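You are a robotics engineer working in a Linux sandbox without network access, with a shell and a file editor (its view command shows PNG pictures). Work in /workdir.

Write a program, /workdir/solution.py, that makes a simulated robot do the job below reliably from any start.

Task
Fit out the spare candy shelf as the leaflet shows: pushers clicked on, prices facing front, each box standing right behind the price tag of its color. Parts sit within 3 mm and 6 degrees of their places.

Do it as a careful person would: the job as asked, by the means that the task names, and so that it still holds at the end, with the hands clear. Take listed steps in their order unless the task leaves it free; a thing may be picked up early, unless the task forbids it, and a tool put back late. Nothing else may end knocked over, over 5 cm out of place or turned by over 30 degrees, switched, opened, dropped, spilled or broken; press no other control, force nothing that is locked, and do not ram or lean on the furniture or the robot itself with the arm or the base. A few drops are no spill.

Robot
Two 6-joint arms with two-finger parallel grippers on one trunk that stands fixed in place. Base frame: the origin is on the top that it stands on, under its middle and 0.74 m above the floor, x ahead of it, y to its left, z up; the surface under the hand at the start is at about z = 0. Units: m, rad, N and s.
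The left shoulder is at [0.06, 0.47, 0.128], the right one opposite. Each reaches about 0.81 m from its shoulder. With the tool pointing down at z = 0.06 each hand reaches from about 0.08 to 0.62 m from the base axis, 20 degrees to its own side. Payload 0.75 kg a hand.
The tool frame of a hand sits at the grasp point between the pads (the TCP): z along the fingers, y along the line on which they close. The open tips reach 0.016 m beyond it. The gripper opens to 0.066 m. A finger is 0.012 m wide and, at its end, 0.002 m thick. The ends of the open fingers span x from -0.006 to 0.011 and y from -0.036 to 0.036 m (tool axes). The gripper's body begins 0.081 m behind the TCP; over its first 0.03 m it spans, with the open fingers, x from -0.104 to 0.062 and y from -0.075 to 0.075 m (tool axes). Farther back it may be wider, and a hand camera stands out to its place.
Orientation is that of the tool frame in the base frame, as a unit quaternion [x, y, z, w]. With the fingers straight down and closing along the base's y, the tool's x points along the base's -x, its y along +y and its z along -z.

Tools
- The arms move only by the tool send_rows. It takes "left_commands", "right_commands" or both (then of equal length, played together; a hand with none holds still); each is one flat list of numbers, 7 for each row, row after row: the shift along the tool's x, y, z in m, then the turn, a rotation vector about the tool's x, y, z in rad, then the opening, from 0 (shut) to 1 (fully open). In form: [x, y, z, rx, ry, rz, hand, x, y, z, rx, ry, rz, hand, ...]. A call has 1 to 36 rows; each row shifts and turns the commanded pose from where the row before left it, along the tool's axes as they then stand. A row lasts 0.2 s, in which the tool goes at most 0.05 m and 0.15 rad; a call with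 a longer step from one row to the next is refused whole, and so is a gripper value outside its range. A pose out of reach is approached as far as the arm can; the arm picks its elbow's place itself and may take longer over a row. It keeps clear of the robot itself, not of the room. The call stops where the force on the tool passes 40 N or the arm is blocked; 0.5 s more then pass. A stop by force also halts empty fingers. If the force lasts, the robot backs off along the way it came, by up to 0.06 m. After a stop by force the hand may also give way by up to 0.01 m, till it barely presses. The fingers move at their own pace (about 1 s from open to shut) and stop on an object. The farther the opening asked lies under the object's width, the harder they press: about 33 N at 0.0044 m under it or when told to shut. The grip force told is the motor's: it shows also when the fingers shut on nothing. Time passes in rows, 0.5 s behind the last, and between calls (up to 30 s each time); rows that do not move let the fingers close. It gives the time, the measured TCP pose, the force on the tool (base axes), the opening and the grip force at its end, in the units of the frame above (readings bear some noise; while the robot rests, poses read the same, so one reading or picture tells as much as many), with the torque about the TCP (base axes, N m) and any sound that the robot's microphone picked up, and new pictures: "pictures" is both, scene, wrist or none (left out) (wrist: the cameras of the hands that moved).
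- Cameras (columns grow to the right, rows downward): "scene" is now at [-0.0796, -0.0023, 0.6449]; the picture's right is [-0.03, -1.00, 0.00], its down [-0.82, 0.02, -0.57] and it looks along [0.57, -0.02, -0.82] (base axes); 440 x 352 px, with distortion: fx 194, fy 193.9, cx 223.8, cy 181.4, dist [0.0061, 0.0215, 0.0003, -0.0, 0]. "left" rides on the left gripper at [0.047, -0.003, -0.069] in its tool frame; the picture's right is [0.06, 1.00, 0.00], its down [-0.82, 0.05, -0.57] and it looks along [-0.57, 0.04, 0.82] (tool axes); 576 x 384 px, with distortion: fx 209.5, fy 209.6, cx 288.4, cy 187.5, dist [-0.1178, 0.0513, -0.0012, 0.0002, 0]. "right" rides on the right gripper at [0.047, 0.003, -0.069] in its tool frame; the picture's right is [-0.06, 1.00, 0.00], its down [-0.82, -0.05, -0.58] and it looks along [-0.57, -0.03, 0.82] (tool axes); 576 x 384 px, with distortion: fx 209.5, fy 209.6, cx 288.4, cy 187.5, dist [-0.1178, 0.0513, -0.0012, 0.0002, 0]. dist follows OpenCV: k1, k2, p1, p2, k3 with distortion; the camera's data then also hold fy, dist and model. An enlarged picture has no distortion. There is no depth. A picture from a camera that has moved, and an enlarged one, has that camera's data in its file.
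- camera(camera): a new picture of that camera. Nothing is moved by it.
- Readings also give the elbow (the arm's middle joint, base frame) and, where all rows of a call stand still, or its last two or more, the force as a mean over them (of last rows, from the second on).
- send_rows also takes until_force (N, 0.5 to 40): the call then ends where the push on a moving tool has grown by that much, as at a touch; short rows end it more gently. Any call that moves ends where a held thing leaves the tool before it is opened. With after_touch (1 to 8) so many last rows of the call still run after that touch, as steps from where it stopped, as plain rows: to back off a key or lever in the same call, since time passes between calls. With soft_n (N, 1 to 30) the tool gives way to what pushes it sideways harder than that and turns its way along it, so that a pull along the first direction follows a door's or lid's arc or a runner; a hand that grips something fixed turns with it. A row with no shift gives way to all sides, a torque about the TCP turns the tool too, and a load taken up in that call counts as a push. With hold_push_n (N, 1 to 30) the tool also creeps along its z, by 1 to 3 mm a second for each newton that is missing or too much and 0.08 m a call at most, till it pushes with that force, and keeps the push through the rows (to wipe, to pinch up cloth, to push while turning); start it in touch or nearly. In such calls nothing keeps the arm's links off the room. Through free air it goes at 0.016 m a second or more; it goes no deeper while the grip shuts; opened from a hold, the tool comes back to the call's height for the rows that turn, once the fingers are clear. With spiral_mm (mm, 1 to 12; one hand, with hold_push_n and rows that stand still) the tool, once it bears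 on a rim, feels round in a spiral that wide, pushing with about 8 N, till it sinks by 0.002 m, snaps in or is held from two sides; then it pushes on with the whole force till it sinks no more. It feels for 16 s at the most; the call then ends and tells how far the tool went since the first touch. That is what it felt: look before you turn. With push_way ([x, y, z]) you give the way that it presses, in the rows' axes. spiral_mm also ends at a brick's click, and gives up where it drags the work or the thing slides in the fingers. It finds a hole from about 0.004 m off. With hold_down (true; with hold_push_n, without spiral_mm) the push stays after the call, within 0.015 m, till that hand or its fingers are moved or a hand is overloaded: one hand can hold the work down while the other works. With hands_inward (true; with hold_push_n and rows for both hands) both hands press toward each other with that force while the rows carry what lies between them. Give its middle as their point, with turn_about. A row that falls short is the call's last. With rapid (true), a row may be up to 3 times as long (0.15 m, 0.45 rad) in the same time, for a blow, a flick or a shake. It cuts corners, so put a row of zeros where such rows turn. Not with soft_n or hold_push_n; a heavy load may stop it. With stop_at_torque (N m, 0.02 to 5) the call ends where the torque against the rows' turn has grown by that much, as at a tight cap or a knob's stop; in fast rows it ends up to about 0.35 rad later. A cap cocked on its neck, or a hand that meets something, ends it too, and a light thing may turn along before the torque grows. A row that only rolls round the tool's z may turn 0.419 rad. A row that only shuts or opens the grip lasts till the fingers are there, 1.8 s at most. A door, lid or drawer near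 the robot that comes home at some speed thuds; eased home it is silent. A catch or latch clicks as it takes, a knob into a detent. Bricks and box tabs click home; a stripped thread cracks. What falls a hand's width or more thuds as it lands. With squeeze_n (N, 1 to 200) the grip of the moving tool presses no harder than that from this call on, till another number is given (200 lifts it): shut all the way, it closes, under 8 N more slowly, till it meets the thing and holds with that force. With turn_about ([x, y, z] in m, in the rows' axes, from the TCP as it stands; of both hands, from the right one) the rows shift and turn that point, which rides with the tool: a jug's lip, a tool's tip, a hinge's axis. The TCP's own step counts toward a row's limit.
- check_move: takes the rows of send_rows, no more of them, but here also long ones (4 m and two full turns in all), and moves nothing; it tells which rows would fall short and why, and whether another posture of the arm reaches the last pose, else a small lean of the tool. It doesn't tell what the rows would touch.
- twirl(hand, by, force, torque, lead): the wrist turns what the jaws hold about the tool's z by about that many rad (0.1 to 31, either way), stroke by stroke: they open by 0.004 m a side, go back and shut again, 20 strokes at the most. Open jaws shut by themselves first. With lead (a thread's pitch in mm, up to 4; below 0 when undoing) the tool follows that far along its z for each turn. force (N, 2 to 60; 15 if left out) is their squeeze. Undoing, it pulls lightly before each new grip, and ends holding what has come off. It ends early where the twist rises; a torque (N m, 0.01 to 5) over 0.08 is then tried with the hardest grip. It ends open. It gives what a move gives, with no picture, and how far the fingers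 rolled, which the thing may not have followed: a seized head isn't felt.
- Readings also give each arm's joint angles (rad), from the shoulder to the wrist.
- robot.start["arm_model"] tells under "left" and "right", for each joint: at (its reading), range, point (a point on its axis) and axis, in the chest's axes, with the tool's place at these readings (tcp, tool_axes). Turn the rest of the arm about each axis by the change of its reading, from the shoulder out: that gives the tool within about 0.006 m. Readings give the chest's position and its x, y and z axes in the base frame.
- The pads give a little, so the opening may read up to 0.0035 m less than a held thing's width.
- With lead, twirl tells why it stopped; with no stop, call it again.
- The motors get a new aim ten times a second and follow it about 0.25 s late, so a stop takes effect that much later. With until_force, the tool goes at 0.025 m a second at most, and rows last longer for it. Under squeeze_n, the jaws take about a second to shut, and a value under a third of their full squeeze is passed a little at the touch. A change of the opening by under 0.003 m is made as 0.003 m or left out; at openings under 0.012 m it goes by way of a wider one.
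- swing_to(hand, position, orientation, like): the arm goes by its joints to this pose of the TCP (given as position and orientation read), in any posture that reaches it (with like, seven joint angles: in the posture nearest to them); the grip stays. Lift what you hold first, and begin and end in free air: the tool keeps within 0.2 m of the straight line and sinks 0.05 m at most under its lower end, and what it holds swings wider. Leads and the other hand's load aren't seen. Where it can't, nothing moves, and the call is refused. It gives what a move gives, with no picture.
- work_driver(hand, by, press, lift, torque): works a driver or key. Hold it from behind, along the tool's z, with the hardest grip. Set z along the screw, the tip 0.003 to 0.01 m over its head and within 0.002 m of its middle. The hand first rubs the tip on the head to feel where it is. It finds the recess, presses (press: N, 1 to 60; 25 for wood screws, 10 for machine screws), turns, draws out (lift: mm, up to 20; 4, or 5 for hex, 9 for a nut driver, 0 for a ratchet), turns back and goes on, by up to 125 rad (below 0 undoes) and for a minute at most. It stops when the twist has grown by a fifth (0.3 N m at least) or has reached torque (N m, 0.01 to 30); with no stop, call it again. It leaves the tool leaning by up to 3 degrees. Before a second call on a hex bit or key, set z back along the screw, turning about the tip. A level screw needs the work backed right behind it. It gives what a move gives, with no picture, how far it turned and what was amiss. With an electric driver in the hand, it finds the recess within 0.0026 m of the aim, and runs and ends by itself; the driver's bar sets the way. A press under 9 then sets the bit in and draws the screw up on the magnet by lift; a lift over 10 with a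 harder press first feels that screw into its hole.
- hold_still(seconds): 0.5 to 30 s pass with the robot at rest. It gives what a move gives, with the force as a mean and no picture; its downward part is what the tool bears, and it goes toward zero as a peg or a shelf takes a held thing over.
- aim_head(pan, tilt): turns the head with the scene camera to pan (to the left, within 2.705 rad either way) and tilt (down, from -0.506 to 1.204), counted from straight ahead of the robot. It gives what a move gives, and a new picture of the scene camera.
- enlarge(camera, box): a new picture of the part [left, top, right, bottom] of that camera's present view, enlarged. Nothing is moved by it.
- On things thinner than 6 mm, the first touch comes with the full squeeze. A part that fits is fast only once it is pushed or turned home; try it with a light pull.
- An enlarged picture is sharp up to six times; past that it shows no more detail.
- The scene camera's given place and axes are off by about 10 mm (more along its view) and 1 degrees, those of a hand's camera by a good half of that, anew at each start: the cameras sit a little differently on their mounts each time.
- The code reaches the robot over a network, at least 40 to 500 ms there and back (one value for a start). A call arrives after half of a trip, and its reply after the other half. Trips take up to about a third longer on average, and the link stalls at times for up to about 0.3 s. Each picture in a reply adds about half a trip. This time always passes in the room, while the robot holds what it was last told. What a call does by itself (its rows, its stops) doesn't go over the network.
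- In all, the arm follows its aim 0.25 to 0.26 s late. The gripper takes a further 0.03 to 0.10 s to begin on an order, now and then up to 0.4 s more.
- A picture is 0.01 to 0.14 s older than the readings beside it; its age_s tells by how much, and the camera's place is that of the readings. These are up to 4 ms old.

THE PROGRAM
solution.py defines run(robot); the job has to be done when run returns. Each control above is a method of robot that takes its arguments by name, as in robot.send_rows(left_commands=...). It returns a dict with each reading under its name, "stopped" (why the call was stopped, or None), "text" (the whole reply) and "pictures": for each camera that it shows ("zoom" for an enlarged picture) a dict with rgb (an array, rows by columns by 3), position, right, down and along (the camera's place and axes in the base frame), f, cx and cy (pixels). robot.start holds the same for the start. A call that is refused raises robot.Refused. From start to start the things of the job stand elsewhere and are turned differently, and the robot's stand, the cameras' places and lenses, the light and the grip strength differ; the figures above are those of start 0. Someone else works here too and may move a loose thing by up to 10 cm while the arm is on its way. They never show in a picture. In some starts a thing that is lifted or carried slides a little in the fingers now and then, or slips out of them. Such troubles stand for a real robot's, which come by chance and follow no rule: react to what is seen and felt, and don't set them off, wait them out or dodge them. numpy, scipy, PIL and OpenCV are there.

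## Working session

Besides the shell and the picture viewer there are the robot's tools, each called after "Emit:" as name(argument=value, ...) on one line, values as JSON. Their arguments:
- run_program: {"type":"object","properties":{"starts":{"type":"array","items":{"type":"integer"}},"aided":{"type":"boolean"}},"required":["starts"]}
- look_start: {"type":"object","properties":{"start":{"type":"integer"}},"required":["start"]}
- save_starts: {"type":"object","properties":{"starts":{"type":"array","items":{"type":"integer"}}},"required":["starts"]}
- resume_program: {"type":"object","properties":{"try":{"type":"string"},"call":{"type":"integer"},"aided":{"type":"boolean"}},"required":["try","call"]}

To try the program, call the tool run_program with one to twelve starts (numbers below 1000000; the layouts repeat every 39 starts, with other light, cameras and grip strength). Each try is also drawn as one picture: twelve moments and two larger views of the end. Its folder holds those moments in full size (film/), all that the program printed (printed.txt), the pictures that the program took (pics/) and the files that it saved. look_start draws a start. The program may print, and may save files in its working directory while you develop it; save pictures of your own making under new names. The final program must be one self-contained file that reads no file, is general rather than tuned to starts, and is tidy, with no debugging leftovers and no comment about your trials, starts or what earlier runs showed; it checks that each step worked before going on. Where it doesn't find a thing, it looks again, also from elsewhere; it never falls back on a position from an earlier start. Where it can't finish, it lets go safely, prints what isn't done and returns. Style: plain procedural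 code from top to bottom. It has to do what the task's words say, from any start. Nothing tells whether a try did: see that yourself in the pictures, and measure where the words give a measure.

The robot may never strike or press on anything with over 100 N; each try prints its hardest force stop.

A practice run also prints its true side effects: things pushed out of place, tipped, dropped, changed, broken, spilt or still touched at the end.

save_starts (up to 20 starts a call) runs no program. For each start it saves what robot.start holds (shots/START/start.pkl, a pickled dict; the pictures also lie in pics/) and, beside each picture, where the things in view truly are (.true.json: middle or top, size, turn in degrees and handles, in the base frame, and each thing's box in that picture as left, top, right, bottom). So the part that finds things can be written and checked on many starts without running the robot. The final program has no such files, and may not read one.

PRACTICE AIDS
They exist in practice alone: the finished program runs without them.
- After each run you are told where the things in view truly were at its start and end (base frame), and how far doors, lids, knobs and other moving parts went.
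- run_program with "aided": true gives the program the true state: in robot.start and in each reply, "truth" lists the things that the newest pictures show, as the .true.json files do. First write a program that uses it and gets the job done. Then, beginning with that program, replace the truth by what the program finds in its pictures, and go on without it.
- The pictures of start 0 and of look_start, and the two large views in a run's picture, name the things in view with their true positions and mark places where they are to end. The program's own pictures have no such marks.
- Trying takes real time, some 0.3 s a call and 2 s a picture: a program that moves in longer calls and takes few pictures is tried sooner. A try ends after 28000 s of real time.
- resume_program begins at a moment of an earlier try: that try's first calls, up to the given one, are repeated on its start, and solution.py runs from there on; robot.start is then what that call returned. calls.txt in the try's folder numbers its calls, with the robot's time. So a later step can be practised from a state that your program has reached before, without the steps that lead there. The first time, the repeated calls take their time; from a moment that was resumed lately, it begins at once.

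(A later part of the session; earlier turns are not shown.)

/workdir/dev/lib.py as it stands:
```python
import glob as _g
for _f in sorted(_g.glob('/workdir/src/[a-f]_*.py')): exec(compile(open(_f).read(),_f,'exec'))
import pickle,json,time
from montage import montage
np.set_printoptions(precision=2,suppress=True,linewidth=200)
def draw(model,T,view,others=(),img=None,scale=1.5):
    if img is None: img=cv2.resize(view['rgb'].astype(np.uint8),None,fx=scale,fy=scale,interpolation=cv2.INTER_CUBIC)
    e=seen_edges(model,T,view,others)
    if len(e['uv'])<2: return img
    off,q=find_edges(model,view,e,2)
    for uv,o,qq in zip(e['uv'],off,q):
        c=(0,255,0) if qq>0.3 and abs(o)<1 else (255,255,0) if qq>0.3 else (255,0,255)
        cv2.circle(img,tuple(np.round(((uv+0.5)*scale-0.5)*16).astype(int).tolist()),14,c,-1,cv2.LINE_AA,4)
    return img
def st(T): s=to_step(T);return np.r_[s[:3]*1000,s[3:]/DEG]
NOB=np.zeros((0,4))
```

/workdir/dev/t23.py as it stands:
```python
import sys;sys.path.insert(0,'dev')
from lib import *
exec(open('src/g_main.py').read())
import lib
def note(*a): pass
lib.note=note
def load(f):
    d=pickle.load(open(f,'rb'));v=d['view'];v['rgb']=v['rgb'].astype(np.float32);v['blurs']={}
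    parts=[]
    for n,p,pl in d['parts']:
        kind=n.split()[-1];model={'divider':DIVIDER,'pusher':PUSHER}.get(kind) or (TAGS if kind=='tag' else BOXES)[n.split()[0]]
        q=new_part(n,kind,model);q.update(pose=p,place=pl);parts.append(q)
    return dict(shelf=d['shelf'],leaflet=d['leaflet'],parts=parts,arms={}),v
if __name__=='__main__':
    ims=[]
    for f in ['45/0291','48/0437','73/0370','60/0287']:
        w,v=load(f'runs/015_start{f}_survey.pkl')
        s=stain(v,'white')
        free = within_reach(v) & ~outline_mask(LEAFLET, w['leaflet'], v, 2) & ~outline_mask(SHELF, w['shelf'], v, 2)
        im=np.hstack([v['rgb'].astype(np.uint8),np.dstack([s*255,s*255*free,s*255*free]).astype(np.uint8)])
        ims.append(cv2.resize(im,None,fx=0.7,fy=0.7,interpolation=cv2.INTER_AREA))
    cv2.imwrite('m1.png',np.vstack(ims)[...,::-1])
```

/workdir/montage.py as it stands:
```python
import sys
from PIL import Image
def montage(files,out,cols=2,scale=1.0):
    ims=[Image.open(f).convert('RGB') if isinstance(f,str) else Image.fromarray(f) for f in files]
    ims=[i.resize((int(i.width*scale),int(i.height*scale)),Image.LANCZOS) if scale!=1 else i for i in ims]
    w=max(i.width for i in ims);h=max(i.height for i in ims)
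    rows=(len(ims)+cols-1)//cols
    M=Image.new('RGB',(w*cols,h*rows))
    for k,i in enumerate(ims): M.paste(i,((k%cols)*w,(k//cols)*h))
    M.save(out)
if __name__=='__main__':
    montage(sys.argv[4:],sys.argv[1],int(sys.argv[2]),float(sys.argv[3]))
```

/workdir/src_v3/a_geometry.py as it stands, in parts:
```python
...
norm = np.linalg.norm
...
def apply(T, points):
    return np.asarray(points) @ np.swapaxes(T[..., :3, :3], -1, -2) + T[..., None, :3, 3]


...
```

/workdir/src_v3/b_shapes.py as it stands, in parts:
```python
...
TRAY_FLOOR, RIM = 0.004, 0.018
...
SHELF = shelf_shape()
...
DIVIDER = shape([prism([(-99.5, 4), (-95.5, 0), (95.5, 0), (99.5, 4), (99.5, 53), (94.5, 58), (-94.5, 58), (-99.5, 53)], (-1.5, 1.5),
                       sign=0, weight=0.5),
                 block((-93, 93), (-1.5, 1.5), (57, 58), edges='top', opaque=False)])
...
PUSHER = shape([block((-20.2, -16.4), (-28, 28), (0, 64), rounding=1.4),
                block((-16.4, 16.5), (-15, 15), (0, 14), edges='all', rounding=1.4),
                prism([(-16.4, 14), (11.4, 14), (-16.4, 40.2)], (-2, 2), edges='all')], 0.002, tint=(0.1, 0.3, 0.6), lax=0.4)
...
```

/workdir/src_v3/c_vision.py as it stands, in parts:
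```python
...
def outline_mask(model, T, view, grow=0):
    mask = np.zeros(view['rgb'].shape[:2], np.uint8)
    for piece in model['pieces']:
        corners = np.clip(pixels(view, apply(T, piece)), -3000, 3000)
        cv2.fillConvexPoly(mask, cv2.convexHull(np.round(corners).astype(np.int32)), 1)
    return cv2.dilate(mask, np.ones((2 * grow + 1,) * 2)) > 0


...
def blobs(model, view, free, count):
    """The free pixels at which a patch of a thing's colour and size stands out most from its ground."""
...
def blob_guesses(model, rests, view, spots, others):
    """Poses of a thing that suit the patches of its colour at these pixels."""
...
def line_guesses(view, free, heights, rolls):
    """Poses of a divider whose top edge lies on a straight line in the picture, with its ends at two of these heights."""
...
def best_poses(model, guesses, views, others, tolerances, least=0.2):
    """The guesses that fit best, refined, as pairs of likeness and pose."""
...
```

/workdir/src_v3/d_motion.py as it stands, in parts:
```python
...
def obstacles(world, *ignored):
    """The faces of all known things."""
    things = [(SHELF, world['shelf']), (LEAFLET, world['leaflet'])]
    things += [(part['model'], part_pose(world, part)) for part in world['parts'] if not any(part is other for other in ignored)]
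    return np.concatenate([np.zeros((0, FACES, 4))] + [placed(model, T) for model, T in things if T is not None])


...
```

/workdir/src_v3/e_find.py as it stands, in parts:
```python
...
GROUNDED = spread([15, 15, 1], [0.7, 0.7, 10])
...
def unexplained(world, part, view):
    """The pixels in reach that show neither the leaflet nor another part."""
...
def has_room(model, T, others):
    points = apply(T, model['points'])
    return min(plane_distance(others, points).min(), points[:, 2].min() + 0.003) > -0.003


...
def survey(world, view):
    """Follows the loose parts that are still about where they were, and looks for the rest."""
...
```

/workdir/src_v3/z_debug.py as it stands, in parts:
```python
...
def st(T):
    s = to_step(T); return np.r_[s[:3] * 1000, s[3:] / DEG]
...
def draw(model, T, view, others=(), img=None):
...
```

View /tmp/m.png

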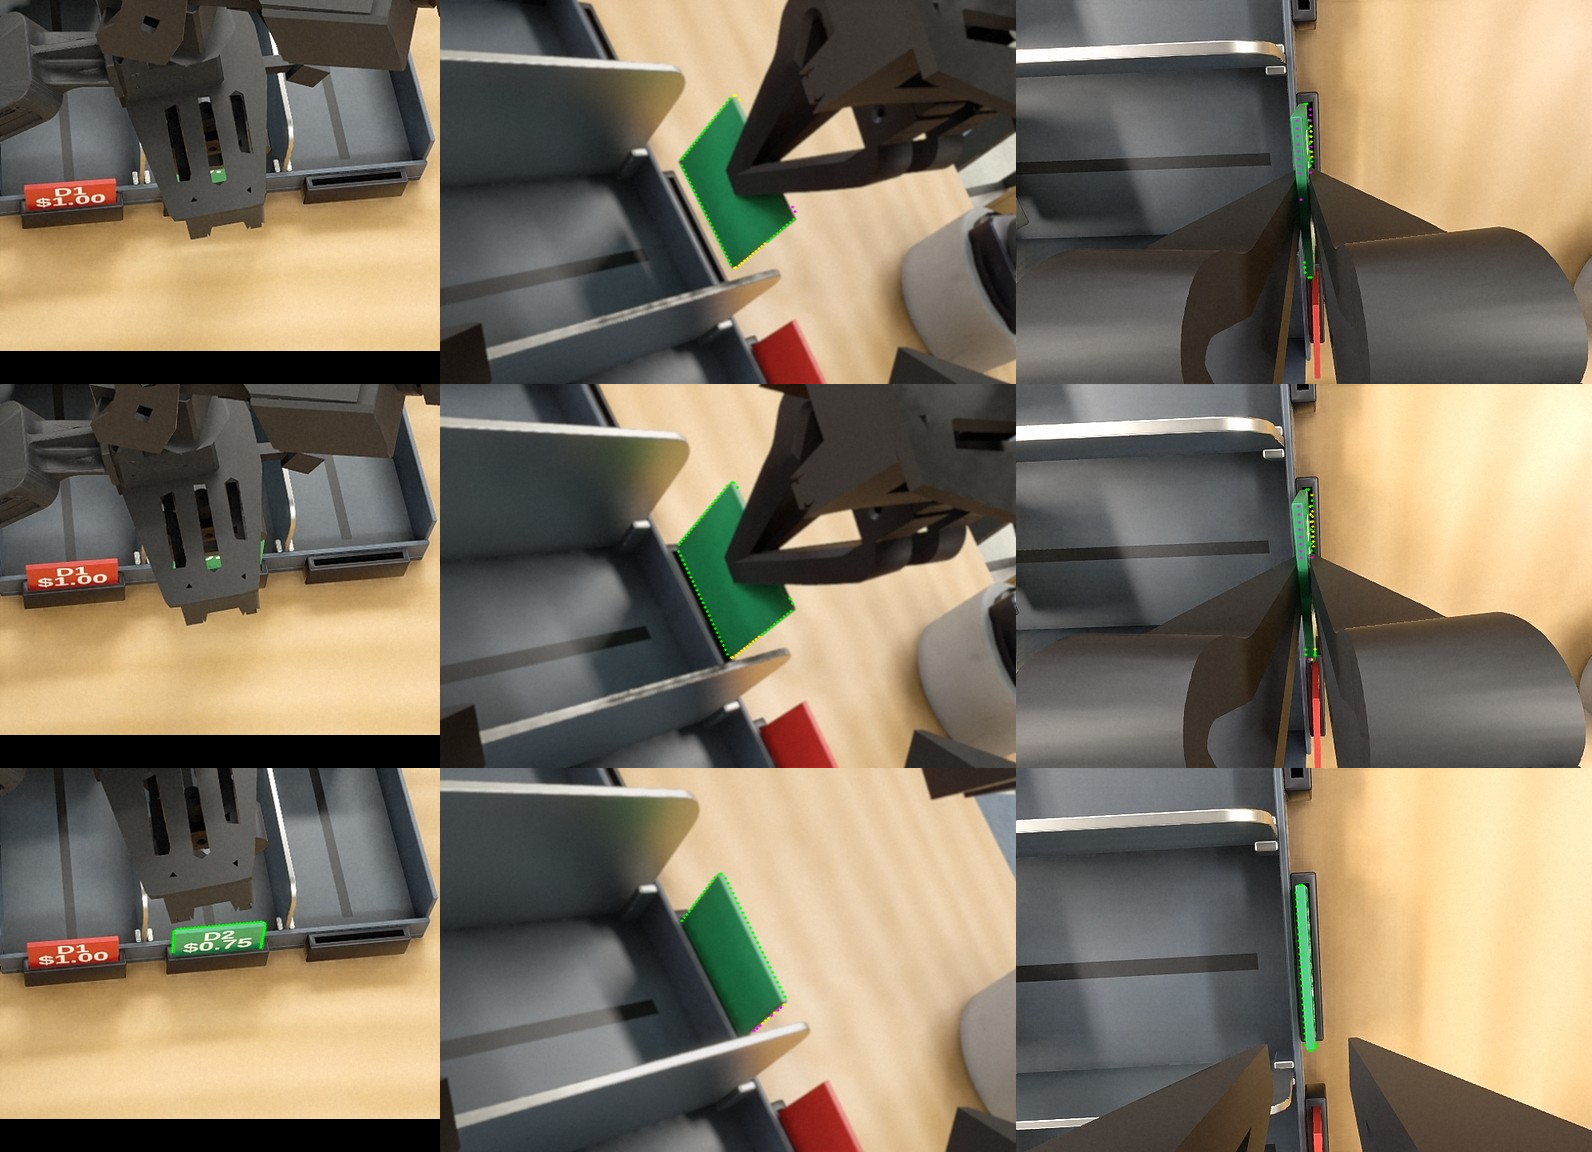

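```bash
cd /workdir && awk '/PLAN green price/,/PLAN yellow price/' runs/017_start23/log.txt | cut -c1-130 | grep -v -E "view|shelf" | tail -72 | head -66; python3 - <<'E'
from PIL import Image
import glob,pickle,numpy as np
ims=[]
for n in ('0506','0707','0726'):
    d=pickle.load(open(f'/workdir/runs/017_start23/{n}_grip.pkl','rb'))
    ims.append(np.array(Image.fromarray(d['views'][2]['rgb']).crop((240,60,340,300)).resize((400,960),Image.BICUBIC)))
Image.fromarray(np.hstack(ims)).save('/tmp/m.png')
E
```

```text
     lower [0.2 0.2 0.6 0.7 0.2] z 19.2 [-0.4  3.1  6.9] 
   NOT IN [ 0.9  0.4 11.2  0.6  0.7  0.2]
   0607_grip green price tag like 0.69 moved [-0.2 -0.1  0.3 -0.   0.3 -0.1] 1032.3
     lower [-0.8  1.5 -0.6  1.1  0.5] z 23.7 [ 2.7  6.6 -0.5] 
     lower [ 1.1 -0.2 -0.6  1.   0.3] z 21.5 [ 2.   8.1 -0.8] 
     lower [ 0.5 -0.5 -0.5  1.   0.3] z 19.2 [ 2.7  6.5 -0.9] 
     lower [ 1.1 -0.1 -0.3  0.8  0.3] z 18.0 [3.5 7.3 1.7] 
     lower [ 0.8 -0.1 -0.2  0.8  0.1] z 17.8 [3.1 6.4 4.7] 
   NOT IN [ 0.1 -0.3  9.8 -0.2  0.8  0.1]
   0618_grip green price tag like 0.66 moved [ 0.2  0.2 -0.3  0.1 -0.2  0.1] 1046.3
     lower [-0.3  0.5 -0.3  0.8  0.3] z 20.7 [ 1.7  6.5 -0.2] 
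     lower [-0.  -0.1 -0.2  0.7  0.2] z 19.1 [1.7 6.9 0.1] 
     lower [ 0.1 -0.3 -0.1  0.7  0.2] z 18.3 [1.2 7.2 4.7] 
   NOT IN [ 0.1 -1.1 10.3 -0.1  0.7  0.2]
   0628_grip green price tag like 0.70 moved [-0.5 -0.3  0.9 -0.1  0.3  0. ] 1058.7
TROUBLE the green price tag doesn't go in [1058.7, 628] 
PLAN green price tag 9.1 [('right', 0)] 1066.0
   0637_grip green price tag like 0.65 moved [ 0.4  0.5 -0.7  0.6  0.2  0.8] 1076.1
   0645_grip green price tag like 0.68 moved [-0.  -0.5 -0.7  0.2 -0.5 -0.5] 1085.2
     lower [-0.3  0.4  0.5  0.1  0.6] z 28.5 [0.8 1.4 2.7] 
     lower [ 0.1 -0.1  0.6  0.1  0.6] z 26.0 [0.3 1.4 2.3] 
     lower [ 0.5 -0.4  0.5  0.   0.6] z 24.1 [-0.1  1.5  2.6] 
     lower [-0.1 -0.2  0.5  0.1  0.6] z 22.5 [0.8 1.2 2.5] 
     lower [-0.2  0.1  0.5  0.1  0.6] z 20.9 [0.9 1.4 2.2] 
     lower [0.1 0.9 0.7 0.  0.6] z 20.0 [1.  0.2 3.3] 
     lower [ 0.4  0.9  0.8 -0.   0.6] z 19.3 [0.8 3.8 6.7] 
     lower [ 0.4  0.8  0.9 -0.1  0.6] z 19.2 [ 1.4  5.9 10.2] 
   NOT IN [ 0.4  0.8 11.2  0.9 -0.1  0.6]
   0661_grip green price tag like 0.67 moved [ 0.2  0.2 -0.1 -0.1 -0.1 -0. ] 1107.3
     lower [ 0.4  0.4 -0.1  0.5  0.5] z 24.8 [1.1 5.5 0.7] 
     lower [ 0.4 -0.6 -0.   0.5  0.5] z 22.3 [1.2 5.9 0.2] 
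     lower [0.5 0.2 0.2 0.4 0.6] z 20.9 [1.8 3.9 1.5] 
     lower [0.6 0.8 0.4 0.2 0.6] z 19.4 [3.1 4.9 3.4] 
     lower [0.6 0.7 0.5 0.1 0.4] z 19.3 [3.  6.6 6.7] 
   NOT IN [ 0.6  0.7 11.3  0.5  0.1  0.4]
   0673_grip green price tag like 0.67 moved [-0.2  0.1 -0.1  0.  -0.   0.1] 1123.0
     lower [0.2 1.2 0.2 0.3 0.3] z 25.1 [1.4 3.4 1.4] 
     lower [0.2 0.2 0.3 0.2 0.4] z 22.6 [1.1 4.2 1.1] 
     lower [0.5 0.3 0.4 0.2 0.5] z 20.9 [0.7 2.6 1.9] 
     lower [-0.1 -0.1  0.4  0.2  0.5] z 19.5 [1.8 3.9 4.6] 
     lower [ 0.1 -0.   0.6  0.2  0.4] z 19.3 [ 1.7  5.  10. ] 
   NOT IN [ 0.4  0.3 11.3  0.6  0.2  0.4]
   0684_grip green price tag like 0.66 moved [ 0.1 -0.   0.4 -0.1 -0.2  0. ] 1136.9
     lower [0.1 0.6 0.  0.5 0.4] z 23.4 [2.2 5.2 0.3] 
     lower [-0.2  0.3  0.1  0.5  0.4] z 21.5 [1.9 4.7 0.5] 
     lower [0.6 0.6 0.4 0.3 0.4] z 19.9 [3.1 5.8 2.3] 
     lower [0.9 0.8 0.5 0.2 0.4] z 19.0 [3.5 6.9 4.1] 
     lower [0.9 0.7 0.8 0.  0.3] z 18.9 [3.3 7.3 6.2] 
   NOT IN [ 0.6  0.4 10.9  0.8  0.   0.3]
   0697_grip green price tag like 0.67 moved [-0.1 -0.1 -0.2  0.1  0.  -0.1] 1154.2
   0707_grip green price tag like 0.67 moved [ 0.1  0.1  0.3 -0.1  0.1  0.1] 1167.5
     lower [-0.1 -0.2 -0.1  0.1 -1. ] z 27.1 [-0.6  0.8  2.4] 
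     lower [ 0.1  0.2 -0.1  0.1 -1. ] z 25.3 [-0.5  0.5  2.1] 
     lower [-0.1 -0.2  0.   0.1 -1. ] z 23.7 [0.3 1.8 2.3] 
     lower [ 0.1  0.1 -0.   0.1 -0.9] z 21.8 [-0.4  0.1  1.8] 
     lower [ 0.4  0.5  0.   0.1 -1. ] z 20.2 [0.1 1.2 2.4] 
     lower [ 0.4  0.1  0.   0.1 -1. ] z 18.1 [0.1 1.9 3.2] 
     lower [ 0.2 -0.1  0.1  0.  -1.1] z 16.4 [1.6 3.  4.8] 
     lower [ 0.1 -0.3 -0.   0.  -1.1] z 15.2 [1.4 1.2 3. ] 
     lower [ 0.   0.1  0.   0.1 -1.2] z 13.2 [1.  1.4 3. ] 
     lower [-0.1  0.1 -0.2  0.1 -1.1] z 10.2 [ 0.4 -0.7  3. ] 
     lower [-0.1  0.2 -0.2  0.1 -1.1] z 9.6 [-1.1 -4.   3.9] 
     lower [-0.1  0.2 -0.2  0.1 -1.1] z 9.6 [-1.1 -4.5  5.7] 
     lower [ 0.   0.2 -0.2  0.1 -1.1] z 9.5 [-2.2 -8.1  7.7] 
     lower [-0.   0.3 -0.2  0.2 -1.2] z 9.5 [ -2.9 -11.3  11.2] 
   0726_grip green price tag like 0.60 moved [-0.7 -0.3  0.9 -0.   0.2  0.5] 1193.7
```

View /tmp/m.png

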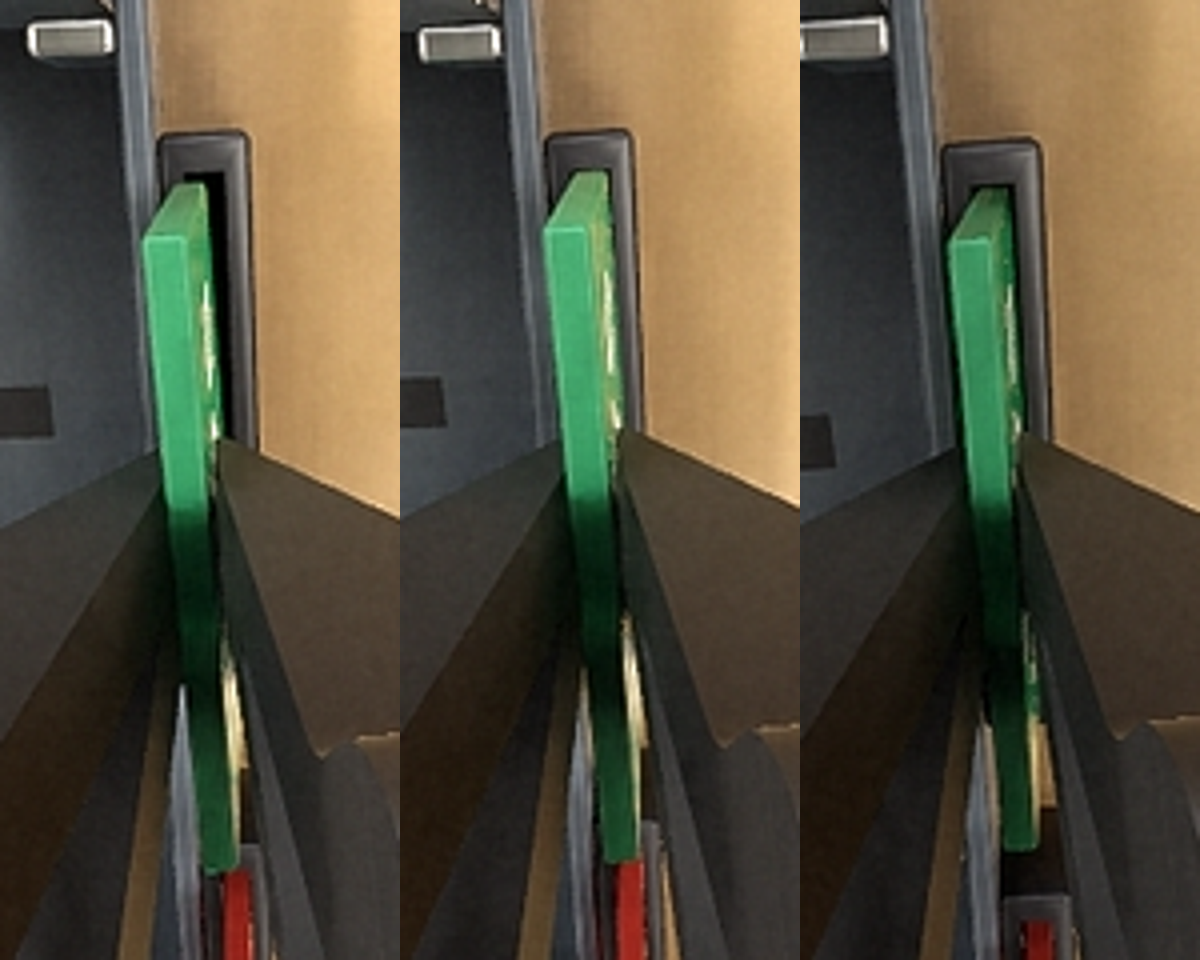

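```bash
cd /workdir && ls runs/017_start2/*survey.jpg | head -2; grep -B4 -A16 MISSING runs/017_start22/log.txt | cut -c1-250; python3 - <<'E'
from PIL import Image
import glob
a=Image.open(sorted(glob.glob('/workdir/runs/017_start2/*survey.jpg'))[0])
fs=sorted(glob.glob('/workdir/runs/017_start22/*survey.jpg'));print(fs)
o=Image.new('RGB',(1232+450,900));o.paste(a,(0,0))
for i,f in enumerate(fs[8:11]):o.paste(Image.open(f).crop((650,220,1100,520)),(1232,300*i))
o.save('/tmp/m.png')
E
```

```text
runs/017_start2/0065_survey.jpg
runs/017_start2/0090_survey.jpg
   0663_stock red price tag like 0.68 off [-0.   0.2  0.1 -0.5  0.6  0. ] 1122.6
   0663_stock green price tag like 0.87 off [ 0.  -0.5  0.2  0.4  1.5  0. ] 1122.6
   0663_stock yellow price tag like 0.84 off [ 0.1  0.1  0.  -0.4  0.9  0. ] 1122.6
   0663_stock red box like 0.81 off [-0.1  0.3  0.   0.   0.   1. ] 1122.6
  MISSING green box
SEEK green box [333.6  32.2   0. ]
   0672_seek green box [] 1134.5
SEEK green box [301.2 310.4   0. ]
   0676_seek green box [] 1147.7
SEEK green box [ 366.  -245.9    0. ]
   0679_seek green box [(np.float64(0.83), array([ 492.8, -314.3,   32.6,   91. ,    6.1,    5.1])), (np.float64(0.83), array([ 506.9, -408.7,   27.5,  -87.4,   -5.2,    7.3])), (np.float64(0.79), array([ 501.9, -327.1,   21. ,    1.6,  -34.7,   41.9
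   read green box [46.8 53.5 63.8] [ 1. -1. -1.  1.]
PLAN green box 3.3 [('right', 185)] 1154.0
   0682_take green box none 1170.8
TROUBLE the green box is not where it was [1174.2, 684] 
    shelf 0.69 [-0.  -0.1 -0. ]
   0690_stock divider like 0.89 off [ 0.   0.1 -0.8 -0.  -0.2 -0. ] 1191.1
   0690_stock divider like 0.87 off [-0.   0.2 -0.4  0.   0.3 -0. ] 1191.1
   0690_stock red price tag like 0.67 off [-0.   0.3  0.1 -0.4  0.7  0. ] 1191.1
   0690_stock green price tag like 0.87 off [ 0.  -0.4  0.2  0.3  1.6  0. ] 1191.1
   0690_stock yellow price tag like 0.84 off [ 0.1  0.2  0.  -0.4  0.8  0. ] 1191.1
   0690_stock red box like 0.81 off [-0.1  0.4  0.   0.   0.   1. ] 1191.1
  MISSING green box
SEEK green box [ 538.5 -353.1   20. ]
   0699_seek green box [(np.float64(0.55), array([ 530.9, -355. ,   20.4,   -5.2,  -38.6,   -4.5])), (np.float64(0.52), array([ 467.4, -341.3,   49. ,  137.2,   -6.3,   94.6])), (np.float64(0.52), array([ 551.3, -362.5,   17.9,  -99.1,   20.2,  143.7
SEEK green box [ 485.9 -318.    20. ]
   0702_seek green box [(np.float64(0.85), array([ 476.8, -344.2,    2.9,    0.1,    0.5,   -2.4])), (np.float64(0.82), array([ 475.8, -343.7,    3.2,    1.3,   -0.3,  177.8])), (np.float64(0.66), array([ 530.2, -400.3,   27.4,  -76.5,   -5.9,   27.7
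   read green box [ 1.2 63.8 53.4] [1. 1. 1. 1.]
PLAN green box 2.4 [('right', 47)] 1217.0
   0705_take green box like 0.94 moved [-1.3  0.8  0.6 -0.5 -0.5 -0.2] 1233.8
   0708_take green box like 0.94 moved [ 0.2 -0.1  0.2  0.  -0.  -0. ] 1238.3
   closed 0.0247 [-0.1  1.   1.6 -0.2  0.  -0.3]
    shelf 0.66 [-0.   0.1  0. ]
    view scene 0.69 [-0.2  0.2  0.4 -0.1 -0.1 -0.1]
    view left 0.78 [-0.  -0.2 -0.  -0.3 -0.1  0.1]
    view right 0.78 [0.7 0.1 0.4 0.  0.  0. ]
   0718_grip green box like 0.47 moved [ 2.5 -0.   5.3  0.4  0.5 -0.2] 1258.8
    shelf 0.65 [-0.  -0.1 -0. ]
    view scene 0.68 [-0.1  0.2  0.9 -0.2  0.  -0.1]
['/workdir/runs/017_start22/0061_survey.jpg', '/workdir/runs/017_start22/0124_survey.jpg', '/workdir/runs/017_start22/0198_survey.jpg', '/workdir/runs/017_start22/0254_survey.jpg', '/workdir/runs/017_start22/0323_survey.jpg', '/workdir/runs/017_start22/0394_survey.jpg', '/workdir/runs/017_start22/0472_survey.jpg', '/workdir/runs/017_start22/0544_survey.jpg', '/workdir/runs/017_start22/0604_survey.jpg', '/workdir/runs/017_start22/0669_survey.jpg', '/workdir/runs/017_start22/0696_survey.jpg', '/workdir/runs/017_start22/0763_survey.jpg', '/workdir/runs/017_start22/0836_survey.jpg']
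```

View /tmp/m.png

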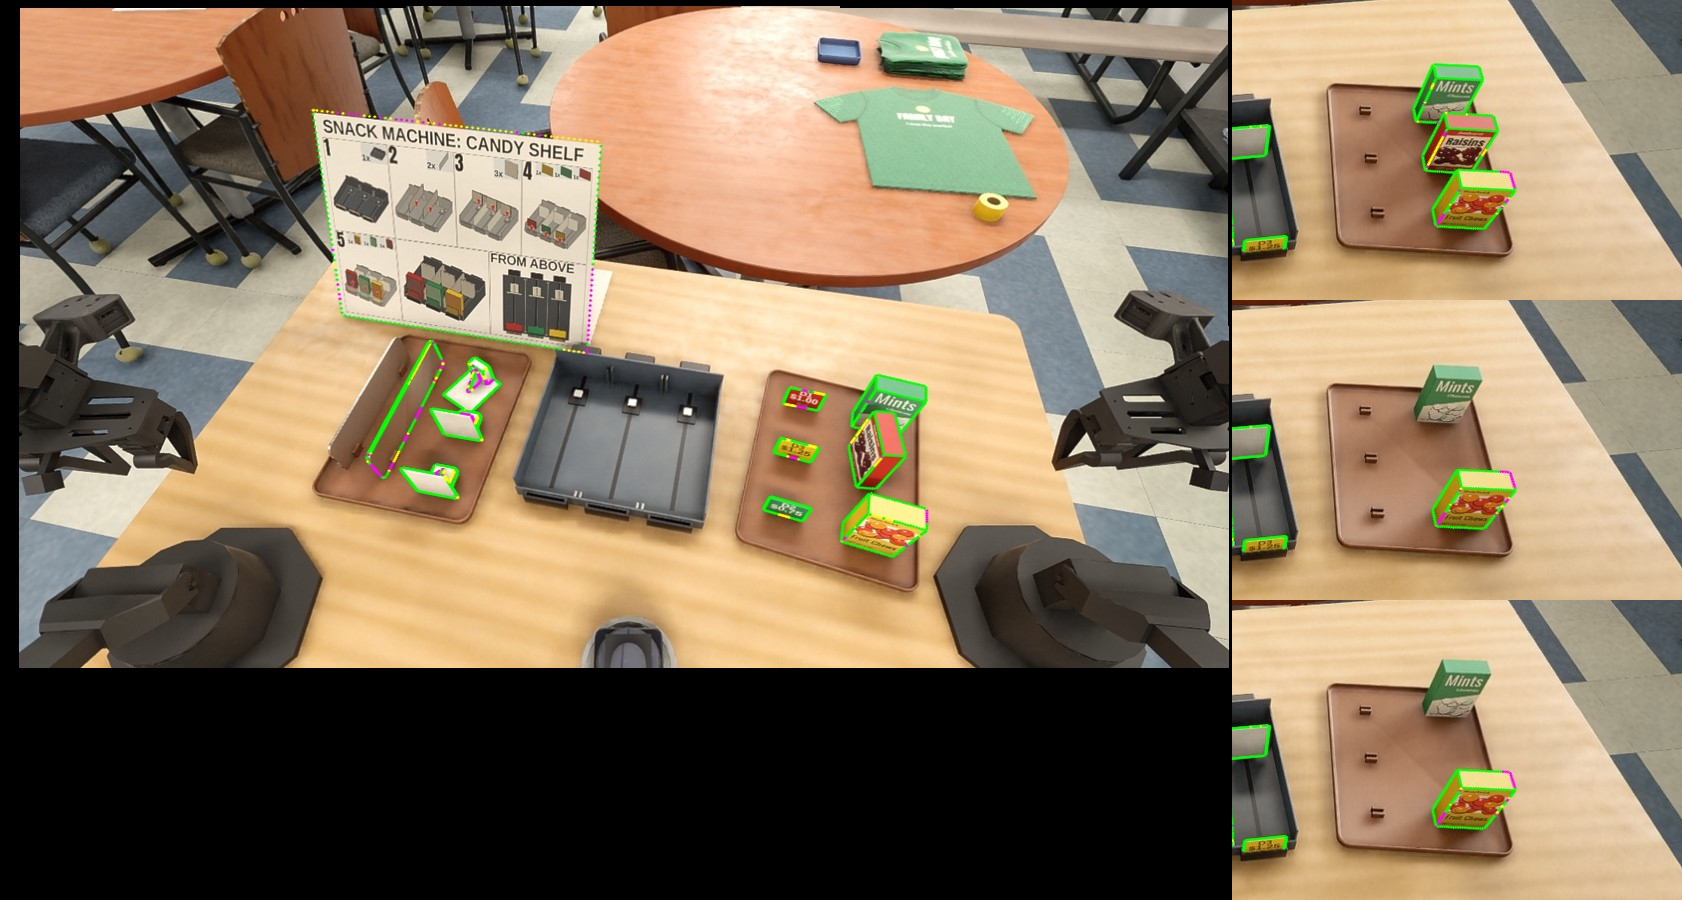

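```bash
cd /workdir && cat dev/t24.py; cat > dev/t33.py <<'E'
import sys; sys.path[:0]=['dev','.']
from t23 import *
import glob
fs=[sorted(glob.glob(d+'/*_survey.pkl'))[0] for d in sorted(glob.glob('runs/01[567]_start*')) if glob.glob(d+'/*_survey.pkl')]+['runs/017_start22/0669_survey.pkl']
for f in fs[int(sys.argv[1])::2]:
    w,view=load(f);out=[]
    for part in w['parts']:
        model, others = part['model'], obstacles(w, part)
        free = unexplained(w, part, view) & ~outline_mask(SHELF, w['shelf'], view, 2)
        if model is DIVIDER: guesses = line_guesses(view, free, [TRAY_FLOOR + 0.058], [0])
        else: guesses = blob_guesses(model, model['rests'][:2 if model is PUSHER else 1], view, blobs(model, view, free, 6), others)
        r=[(s,T) for s,T in best_poses(model, guesses, [view], others, GROUNDED) if has_room(model,T,others)]
        if not r: out.append('none');continue
        mid=lambda T:apply(T,[model['middle']])[0]
        ref=part['pose'] if part['pose'] is not None else r[0][1]
        good=max([s for s,T in r if norm(mid(T)-mid(ref))<0.008],default=0);bad=max([s for s,T in r if norm(mid(T)-mid(ref))>0.04],default=0)
        out.append(f"{part['name'][0]}{part['kind'][0]}{'?' if part['pose'] is None else ''} {good*100:.0f}/{bad*100:.0f}")
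    print(f[5:-11],*out,flush=True)
E
(python3 dev/t33.py 0 > /tmp/a0 2>&1 & python3 dev/t33.py 1 > /tmp/a1 2>&1; wait); cat /tmp/a0 /tmp/a1
```

```text
from t23 import *
import glob
ims=[]
for d in sorted(glob.glob('runs/01[3-9]_*')+glob.glob('runs/02*'))[int(sys.argv[1])::2]:
    fs=sorted(glob.glob(d+'/*_survey.pkl'))
    if not fs: continue
    w,v=load(fs[0]);old=[p['pose'] for p in w['parts']]
    for p in w['parts']:p['pose']=None
    t0=time.time();survey(w,v);o=[];img=None
    for p in w['parts']:
        if p['pose'] is None:o.append('NONE');continue
        o.append('%.2f'%likeness(p['model'],p['pose'],[v],obstacles(w,p)))
        img=draw(p['model'],p['pose'],v,obstacles(w,p),img,1)
    print(d[5:],*o,'%.0fs'%(time.time()-t0),flush=True)
    c=pixels(v,w['shelf'][None,:3,3])[0].astype(int)
    ims.append(np.pad(img,((200,200),(200,200),(0,0)))[c[1]+50:c[1]+350,c[0]-240:c[0]+660])
montage(ims,f'm{1+int(sys.argv[1])}.png',2,0.9)
015_start31/0063 dd 66/33 dd 67/33 pp 80/45 pp 75/45 pp 64/41 rt 68/0 gt 79/0 yt 79/0 rb 74/0 gb 68/0 yb 81/0
015_start45/0061 dd 64/27 dd 59/41 pp? 78/67 pp? 78/67 pp? 78/67 rt 67/0 gt 78/0 yt 76/0 rb 70/0 gb 67/25 yb 75/0
015_start50/0063 dd 64/35 dd 60/31 pp 70/44 pp 69/44 pp 64/44 rt 67/28 gt 78/0 yt 78/0 rb 78/0 gb 64/18 yb 78/0
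015_start60/0059 dd 72/36 dd 68/36 pp? 65/61 pp? 65/61 pp? 65/61 rt 61/0 gt 76/0 yt 70/0 rb 73/0 gb 55/29 yb 72/0
015_start73/0059 dd 64/29 dd 65/29 pp 60/77 pp 0/77 pp? 77/75 rt 61/26 gt 78/0 yt 74/0 rb 74/0 gb 64/0 yb 77/0
016_start50/0065 dd 64/34 dd 60/32 pp 70/44 pp 68/44 pp 64/44 rt 67/28 gt 78/0 yt 78/0 rb 78/0 gb 63/18 yb 78/0
017_start10/0065 dd 73/38 dd 67/38 pp 78/28 pp 73/28 pp 68/28 rt 66/0 gt 77/0 yt 78/0 rb 70/0 gb 65/0 yb 78/0
017_start16/0061 dd 79/34 dd 68/34 pp 73/20 pp 70/20 pp 60/61 rt 73/50 gt 77/0 yt 77/0 rb 79/23 gb 72/0 yb 81/0
017_start19/0061 dd 61/32 dd 61/32 pp 66/0 pp 65/21 pp 64/21 rt 64/24 gt 70/0 yt 74/0 rb 74/33 gb 58/0 yb 73/0
017_start20/0063 dd 71/23 dd 68/23 pp 67/23 pp 58/23 pp 57/23 rt 63/0 gt 68/0 yt 78/0 rb 67/0 gb 58/29 yb 77/0
017_start23/0065 dd 74/39 dd 66/39 pp 82/27 pp 79/27 pp 69/27 rt 69/0 gt 76/0 yt 70/0 rb 91/0 gb 67/0 yb 73/0
017_start27/0065 dd 70/33 dd 65/33 pp 74/44 pp 72/44 pp 68/44 rt 59/0 gt 78/0 yt 79/0 rb 82/0 gb 65/0 yb 82/0
017_start22/0669 dd 0/51 dd 0/51 pp 0/27 pp 0/27 pp 0/27 none gt 0/39 none none gb? 49/0 yb 65/29
015_start44/0057 dd 72/31 dd 68/31 pp 90/21 pp 89/21 pp 85/21 rt 71/58 gt 78/0 yt 80/0 rb 72/23 gb 68/0 yb 80/20
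015_start48/0061 dd 62/29 dd 58/33 pp 70/39 pp 70/39 pp 76/39 rt 62/26 gt 77/0 yt 78/0 rb 73/0 gb 71/0 yb 80/0
015_start51/0059 dd 78/30 dd 65/40 pp 82/26 pp 71/26 pp 66/26 rt 72/21 gt 80/0 yt 79/0 rb 74/0 gb 68/0 yb 80/0
015_start71/0059 dd 75/34 dd 69/34 pp 64/77 pp 0/77 pp? 77/69 rt 62/27 gt 67/0 yt 77/36 rb 64/28 gb 61/0 yb 72/0
016_start21/0059 dd 75/40 dd 72/40 pp 65/24 pp 64/24 pp 62/24 rt 65/0 gt 74/44 yt 76/0 rb 64/0 gb? 49/27 yb 73/28
016_start7/0061 dd 73/34 dd 68/34 pp 78/20 pp 74/20 pp 72/20 rt 70/0 gt 79/0 yt 73/0 rb 77/0 gb 63/28 yb 75/0
017_start15/0065 dd 64/47 dd 63/41 pp 64/26 pp 64/24 pp 55/26 rt 70/0 gt 71/0 yt 76/0 rb 72/0 gb 58/0 yb 63/0
017_start18/0061 dd 62/36 dd 53/36 pp 83/76 pp 80/76 pp 75/76 rt 63/0 gt 77/0 yt 69/0 rb 73/0 gb 68/31 yb 72/0
017_start2/0065 dd 60/48 dd? 48/34 pp 73/32 pp 72/32 pp 62/32 rt 59/0 gt 74/0 yt 68/0 rb 73/0 gb 66/0 yb 74/0
017_start22/0061 dd 81/40 dd 79/40 pp 75/0 pp 64/0 pp 60/0 rt 63/0 gt 72/0 yt 73/0 rb 67/0 gb 53/26 yb 68/0
017_start26/0061 dd 74/37 dd 65/37 pp 80/0 pp 70/0 pp 65/0 rt 70/0 gt 77/0 yt 80/0 rb 72/0 gb 72/0 yb 79/0
017_start3/0065 dd 67/37 dd 62/37 pp 81/29 pp 72/29 pp 65/29 rt 64/0 gt 77/0 yt 66/0 rb 67/0 gb 64/24 yb 70/0
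```

```bash
cd /workdir && grep -B6 -A28 "slipped" runs/017_start27/log.txt | grep -v stock | cut -c1-330; grep -A3 SEEK runs/017_start3/log.txt | cut -c1-260 | tail -32; tail -8 runs/017_start3/log.txt; cat > dev/t34.py <<'E'
import sys; sys.path[:0]=['dev','.']
from t23 import *
ims=[]
for f in ('017_start18/0061','017_start16/0061'):
    w,view=load(f'runs/{f}_survey.pkl');part=w['parts'][4]
    model, others = part['model'], obstacles(w, part)
    free = unexplained(w, part, view) & ~outline_mask(SHELF, w['shelf'], view, 2)
    guesses = blob_guesses(model, model['rests'][:2], view, blobs(model, view, free, 6), others)
    s,T=[(s,T) for s,T in best_poses(model, guesses, [view], others, GROUNDED) if has_room(model,T,others) and norm(T[:3,3]-part['pose'][:3,3])>0.06][0]
    print(s,st(T),st(w['leaflet']));ims.append(draw(model,T,view,others,None,1)[100:500,100:800])
Image=__import__('PIL.Image').Image
Image.fromarray(np.hstack(ims)).save('/tmp/m.png')
E
python3 dev/t34.py; python3 montage.py /tmp/m2.png 3 1 $(ls runs/017_start3/*_seek.jpg | head -1) $(ls runs/017_start3/*_take.jpg | tail -2)
```

```text
PLAN green box 2.2 [('right', 45)] 911.6
   0625_take green box like 0.86 moved [-1.4  0.9  1.1  0.1 -0.   0.3] 918.4
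   0627_take green box like 0.85 moved [-0.1  0.2 -0.2  0.   0.   0. ] 920.8
   closed 0.0248 [ 0.7  0.9  0.8 -0.  -0.1  0.7]
  !! call 630 927.7 stopped in row 9 (right hand): the held thing left the tool; the commanded pose is now the measured one {'stopped in row 9 (right hand)': 'the held thing left the tool; the commanded pose is now the measured one'}
TROUBLE the right arm stopped: the green box slipped out [927.7, 630] 
    shelf 0.76 [-0. -0. -0.]
  MISSING green box
SEEK green box [ 430.1 -446.3   20. ]
   0642_seek green box [(np.float64(1.13), array([ 414.9, -393.8,    3.5,   -0.7,   -0.2,  154.5])), (np.float64(1.13), array([ 414.9, -393.8,    3.4,   -0.8,   -0.2,  154.5])), (np.float64(1.13), array([ 414.7, -393.7,    3.5,   -0.6,   -0.2,  154.5]))] 939.9
PLAN green box 2.2 [('right', 44)] 939.9
   0645_take green box like 0.87 moved [ 0.5  1.  -0.5  0.3 -0.1 -0. ] 958.2
   0647_take green box like 0.85 moved [ 0.  -0.2 -0.2 -0.  -0.1  0. ] 960.6
   closed 0.0246 [ 0.2 -0.4 -0.5 -0.   0.2  0.4]
   0654_grip green box like 0.58 moved [-0.   0.9 -1.2 -0.5 -0.3 -0.1] 977.0
   read green box [ 8.9 70.2 53.8] [1. 1. 1. 1.]
PLAN green box 1.2 [('right', 0)] 977.0
    shelf 0.76 [-0. -0.  0.]
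    view scene 0.75 [-0.2  0.1  0.1 -0.  -0.1 -0. ]
    view left 0.79 [ 0.1  0.3 -0.4  0.2 -0.2 -0. ]
    view right 0.77 [ 0.  -0.   0.8 -0.   0.2  0. ]
   0662_grip green box like 0.49 moved [-0.1  0.1  0.3  1.7  0.1  0.1] 994.3
    shelf 0.76 [-0.  0. -0.]
    view scene 0.72 [-0.3 -0.1  0.2 -0.  -0.2  0. ]
    view left 0.83 [ 0.2  0.3 -0.3  0.2 -0.2  0. ]
    view right 0.82 [ 0.  -0.1  0.6 -0.   0.1  0.1]
   0670_grip green box like 0.53 moved [-0.1 -0.   0.4 -2.2  0.1  0.4] 1003.3
     lower [-0.1  0.5  0.1  2.2 -0.3] z 30.5 [-0.7  0.9  1.8] 
   read red price tag [77.4 73.3 65.6] [ 1. -1. -1.  1.]
PLAN red price tag inf [] 1034.4
--
SEEK red price tag [287.7 118.3  20. ]
   0655_seek red price tag [(np.float64(1.33), array([294. , 138.6,   6.4,  61.1, -74.2,  61.4])), (np.float64(1.33), array([286.9, 101.3,   6.3, -61.3,  73.9,  61.1])), (np.float64(1.33), array([286.9, 101.3,   6.3, -61.3,  73.9,  61.1]))] 1058.1
PLAN red price tag inf [] 1058.1
TROUBLE no way was found to take the red price tag to its place [1058.1, 655] 
--
SEEK red price tag [287.7 118.3  20. ]
   0667_seek red price tag [(np.float64(1.33), array([285.5, 101.6,   7.8, -61. ,  74.9,  61. ])), (np.float64(1.33), array([285.5, 101.6,   7.8, -61. ,  74.9,  61. ])), (np.float64(1.33), array([285.5, 101.6,   7.9, -61. ,  74.9,  61. ]))] 1073.8
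   read red price tag [62.7 62.4 52. ] [ 1. -1. -1.  1.]
PLAN red price tag inf [] 1073.8
--
SEEK red price tag [291.9 115.1  20. ]
   0680_seek red price tag [(np.float64(1.31), array([286.3, 102. ,   6.6, -61.2,  74.5,  60.9])), (np.float64(1.31), array([293.4, 139.4,   6.7,  60.8, -73.8,  61. ])), (np.float64(1.31), array([286. , 102.2,   7.1, -61.1,  74.7,  61. ]))] 1091.6
PLAN red price tag inf [] 1091.6
TROUBLE no way was found to take the red price tag to its place [1091.6, 680] 
--
SEEK red price tag [291.9 118.6  20. ]
   0693_seek red price tag [(np.float64(1.0), array([289.2, 137. ,  11.1,  70.3, -84. ,  64.7])), (np.float64(1.0), array([286.5,  99.5,   3.6, -60.8,  59.2,  66. ])), (np.float64(0.98), array([289.4, 136.5,  10.7,  70.5, -84.1,  64.9]))] 1109.0
PLAN red price tag inf [] 1109.0
TROUBLE no way was found to take the red price tag to its place [1109.0, 693] 
--
SEEK red price tag [287.7 118.3  20. ]
   0706_seek red price tag [(np.float64(1.33), array([286.9, 101.5,   6.1, -61.5,  74. ,  60.7])), (np.float64(1.33), array([294.1, 138.8,   6. ,  60.7, -74.3,  61.5])), (np.float64(1.33), array([294.1, 138.9,   6. ,  60.7, -74.3,  61.5]))] 1126.7
PLAN red price tag inf [] 1126.7
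TROUBLE no way was found to take the red price tag to its place [1126.7, 706] 
--
SEEK red price tag [291.9 118.6  20. ]
   0718_seek red price tag [(np.float64(1.19), array([285.9, 104.3,  10.1, -60. ,  79.5,  60.8])), (np.float64(1.18), array([294.3, 141.4,   8.1,  59.4, -70.2,  58.5])), (np.float64(1.11), array([286.4, 100.6,   4.9, -61.1,  61.2,  64.4]))] 1141.8
PLAN red price tag 16.7 [('left', 376), ('right', 344), ('left', 284)] 1141.8
   0721_take red price tag like 0.89 moved [ 2.7 -1.2 -2.5 -1.7 -0.5 -1.6] 1149.5
  MISSING red price tag
SEEK red price tag [291.9 118.6  20. ]
   0718_seek red price tag [(np.float64(1.19), array([285.9, 104.3,  10.1, -60. ,  79.5,  60.8])), (np.float64(1.18), array([294.3, 141.4,   8.1,  59.4, -70.2,  58.5])), (np.float64(1.11), array([286.4, 100.6,   4.9, -61.1,  61.2,  64.4]))] 1141.8
PLAN red price tag 16.7 [('left', 376), ('right', 344), ('left', 284)] 1141.8
   0721_take red price tag like 0.89 moved [ 2.7 -1.2 -2.5 -1.7 -0.5 -1.6] 1149.5
   0723_take red price tag like 0.90 moved [ 0.2 -0.2 -0.  -0.  -1.  -1. ] 1152.4
   closed 0.0454 [ 0.2  2.6  1.7 -0.5  0.2 -0.1]
TROUBLE the fingers missed the red price tag [1170.5, 730] 
0.7598167240345151 [250.38 148.86   3.77   0.45   0.2   -9.26] [521.97 201.82  -0.34   0.01   0.03 -10.28]
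0.3594984292164937 [390.01 208.42  23.26  39.31 -83.05  38.25] [536.78 237.64  -3.21   0.07   0.33  -0.49]
```

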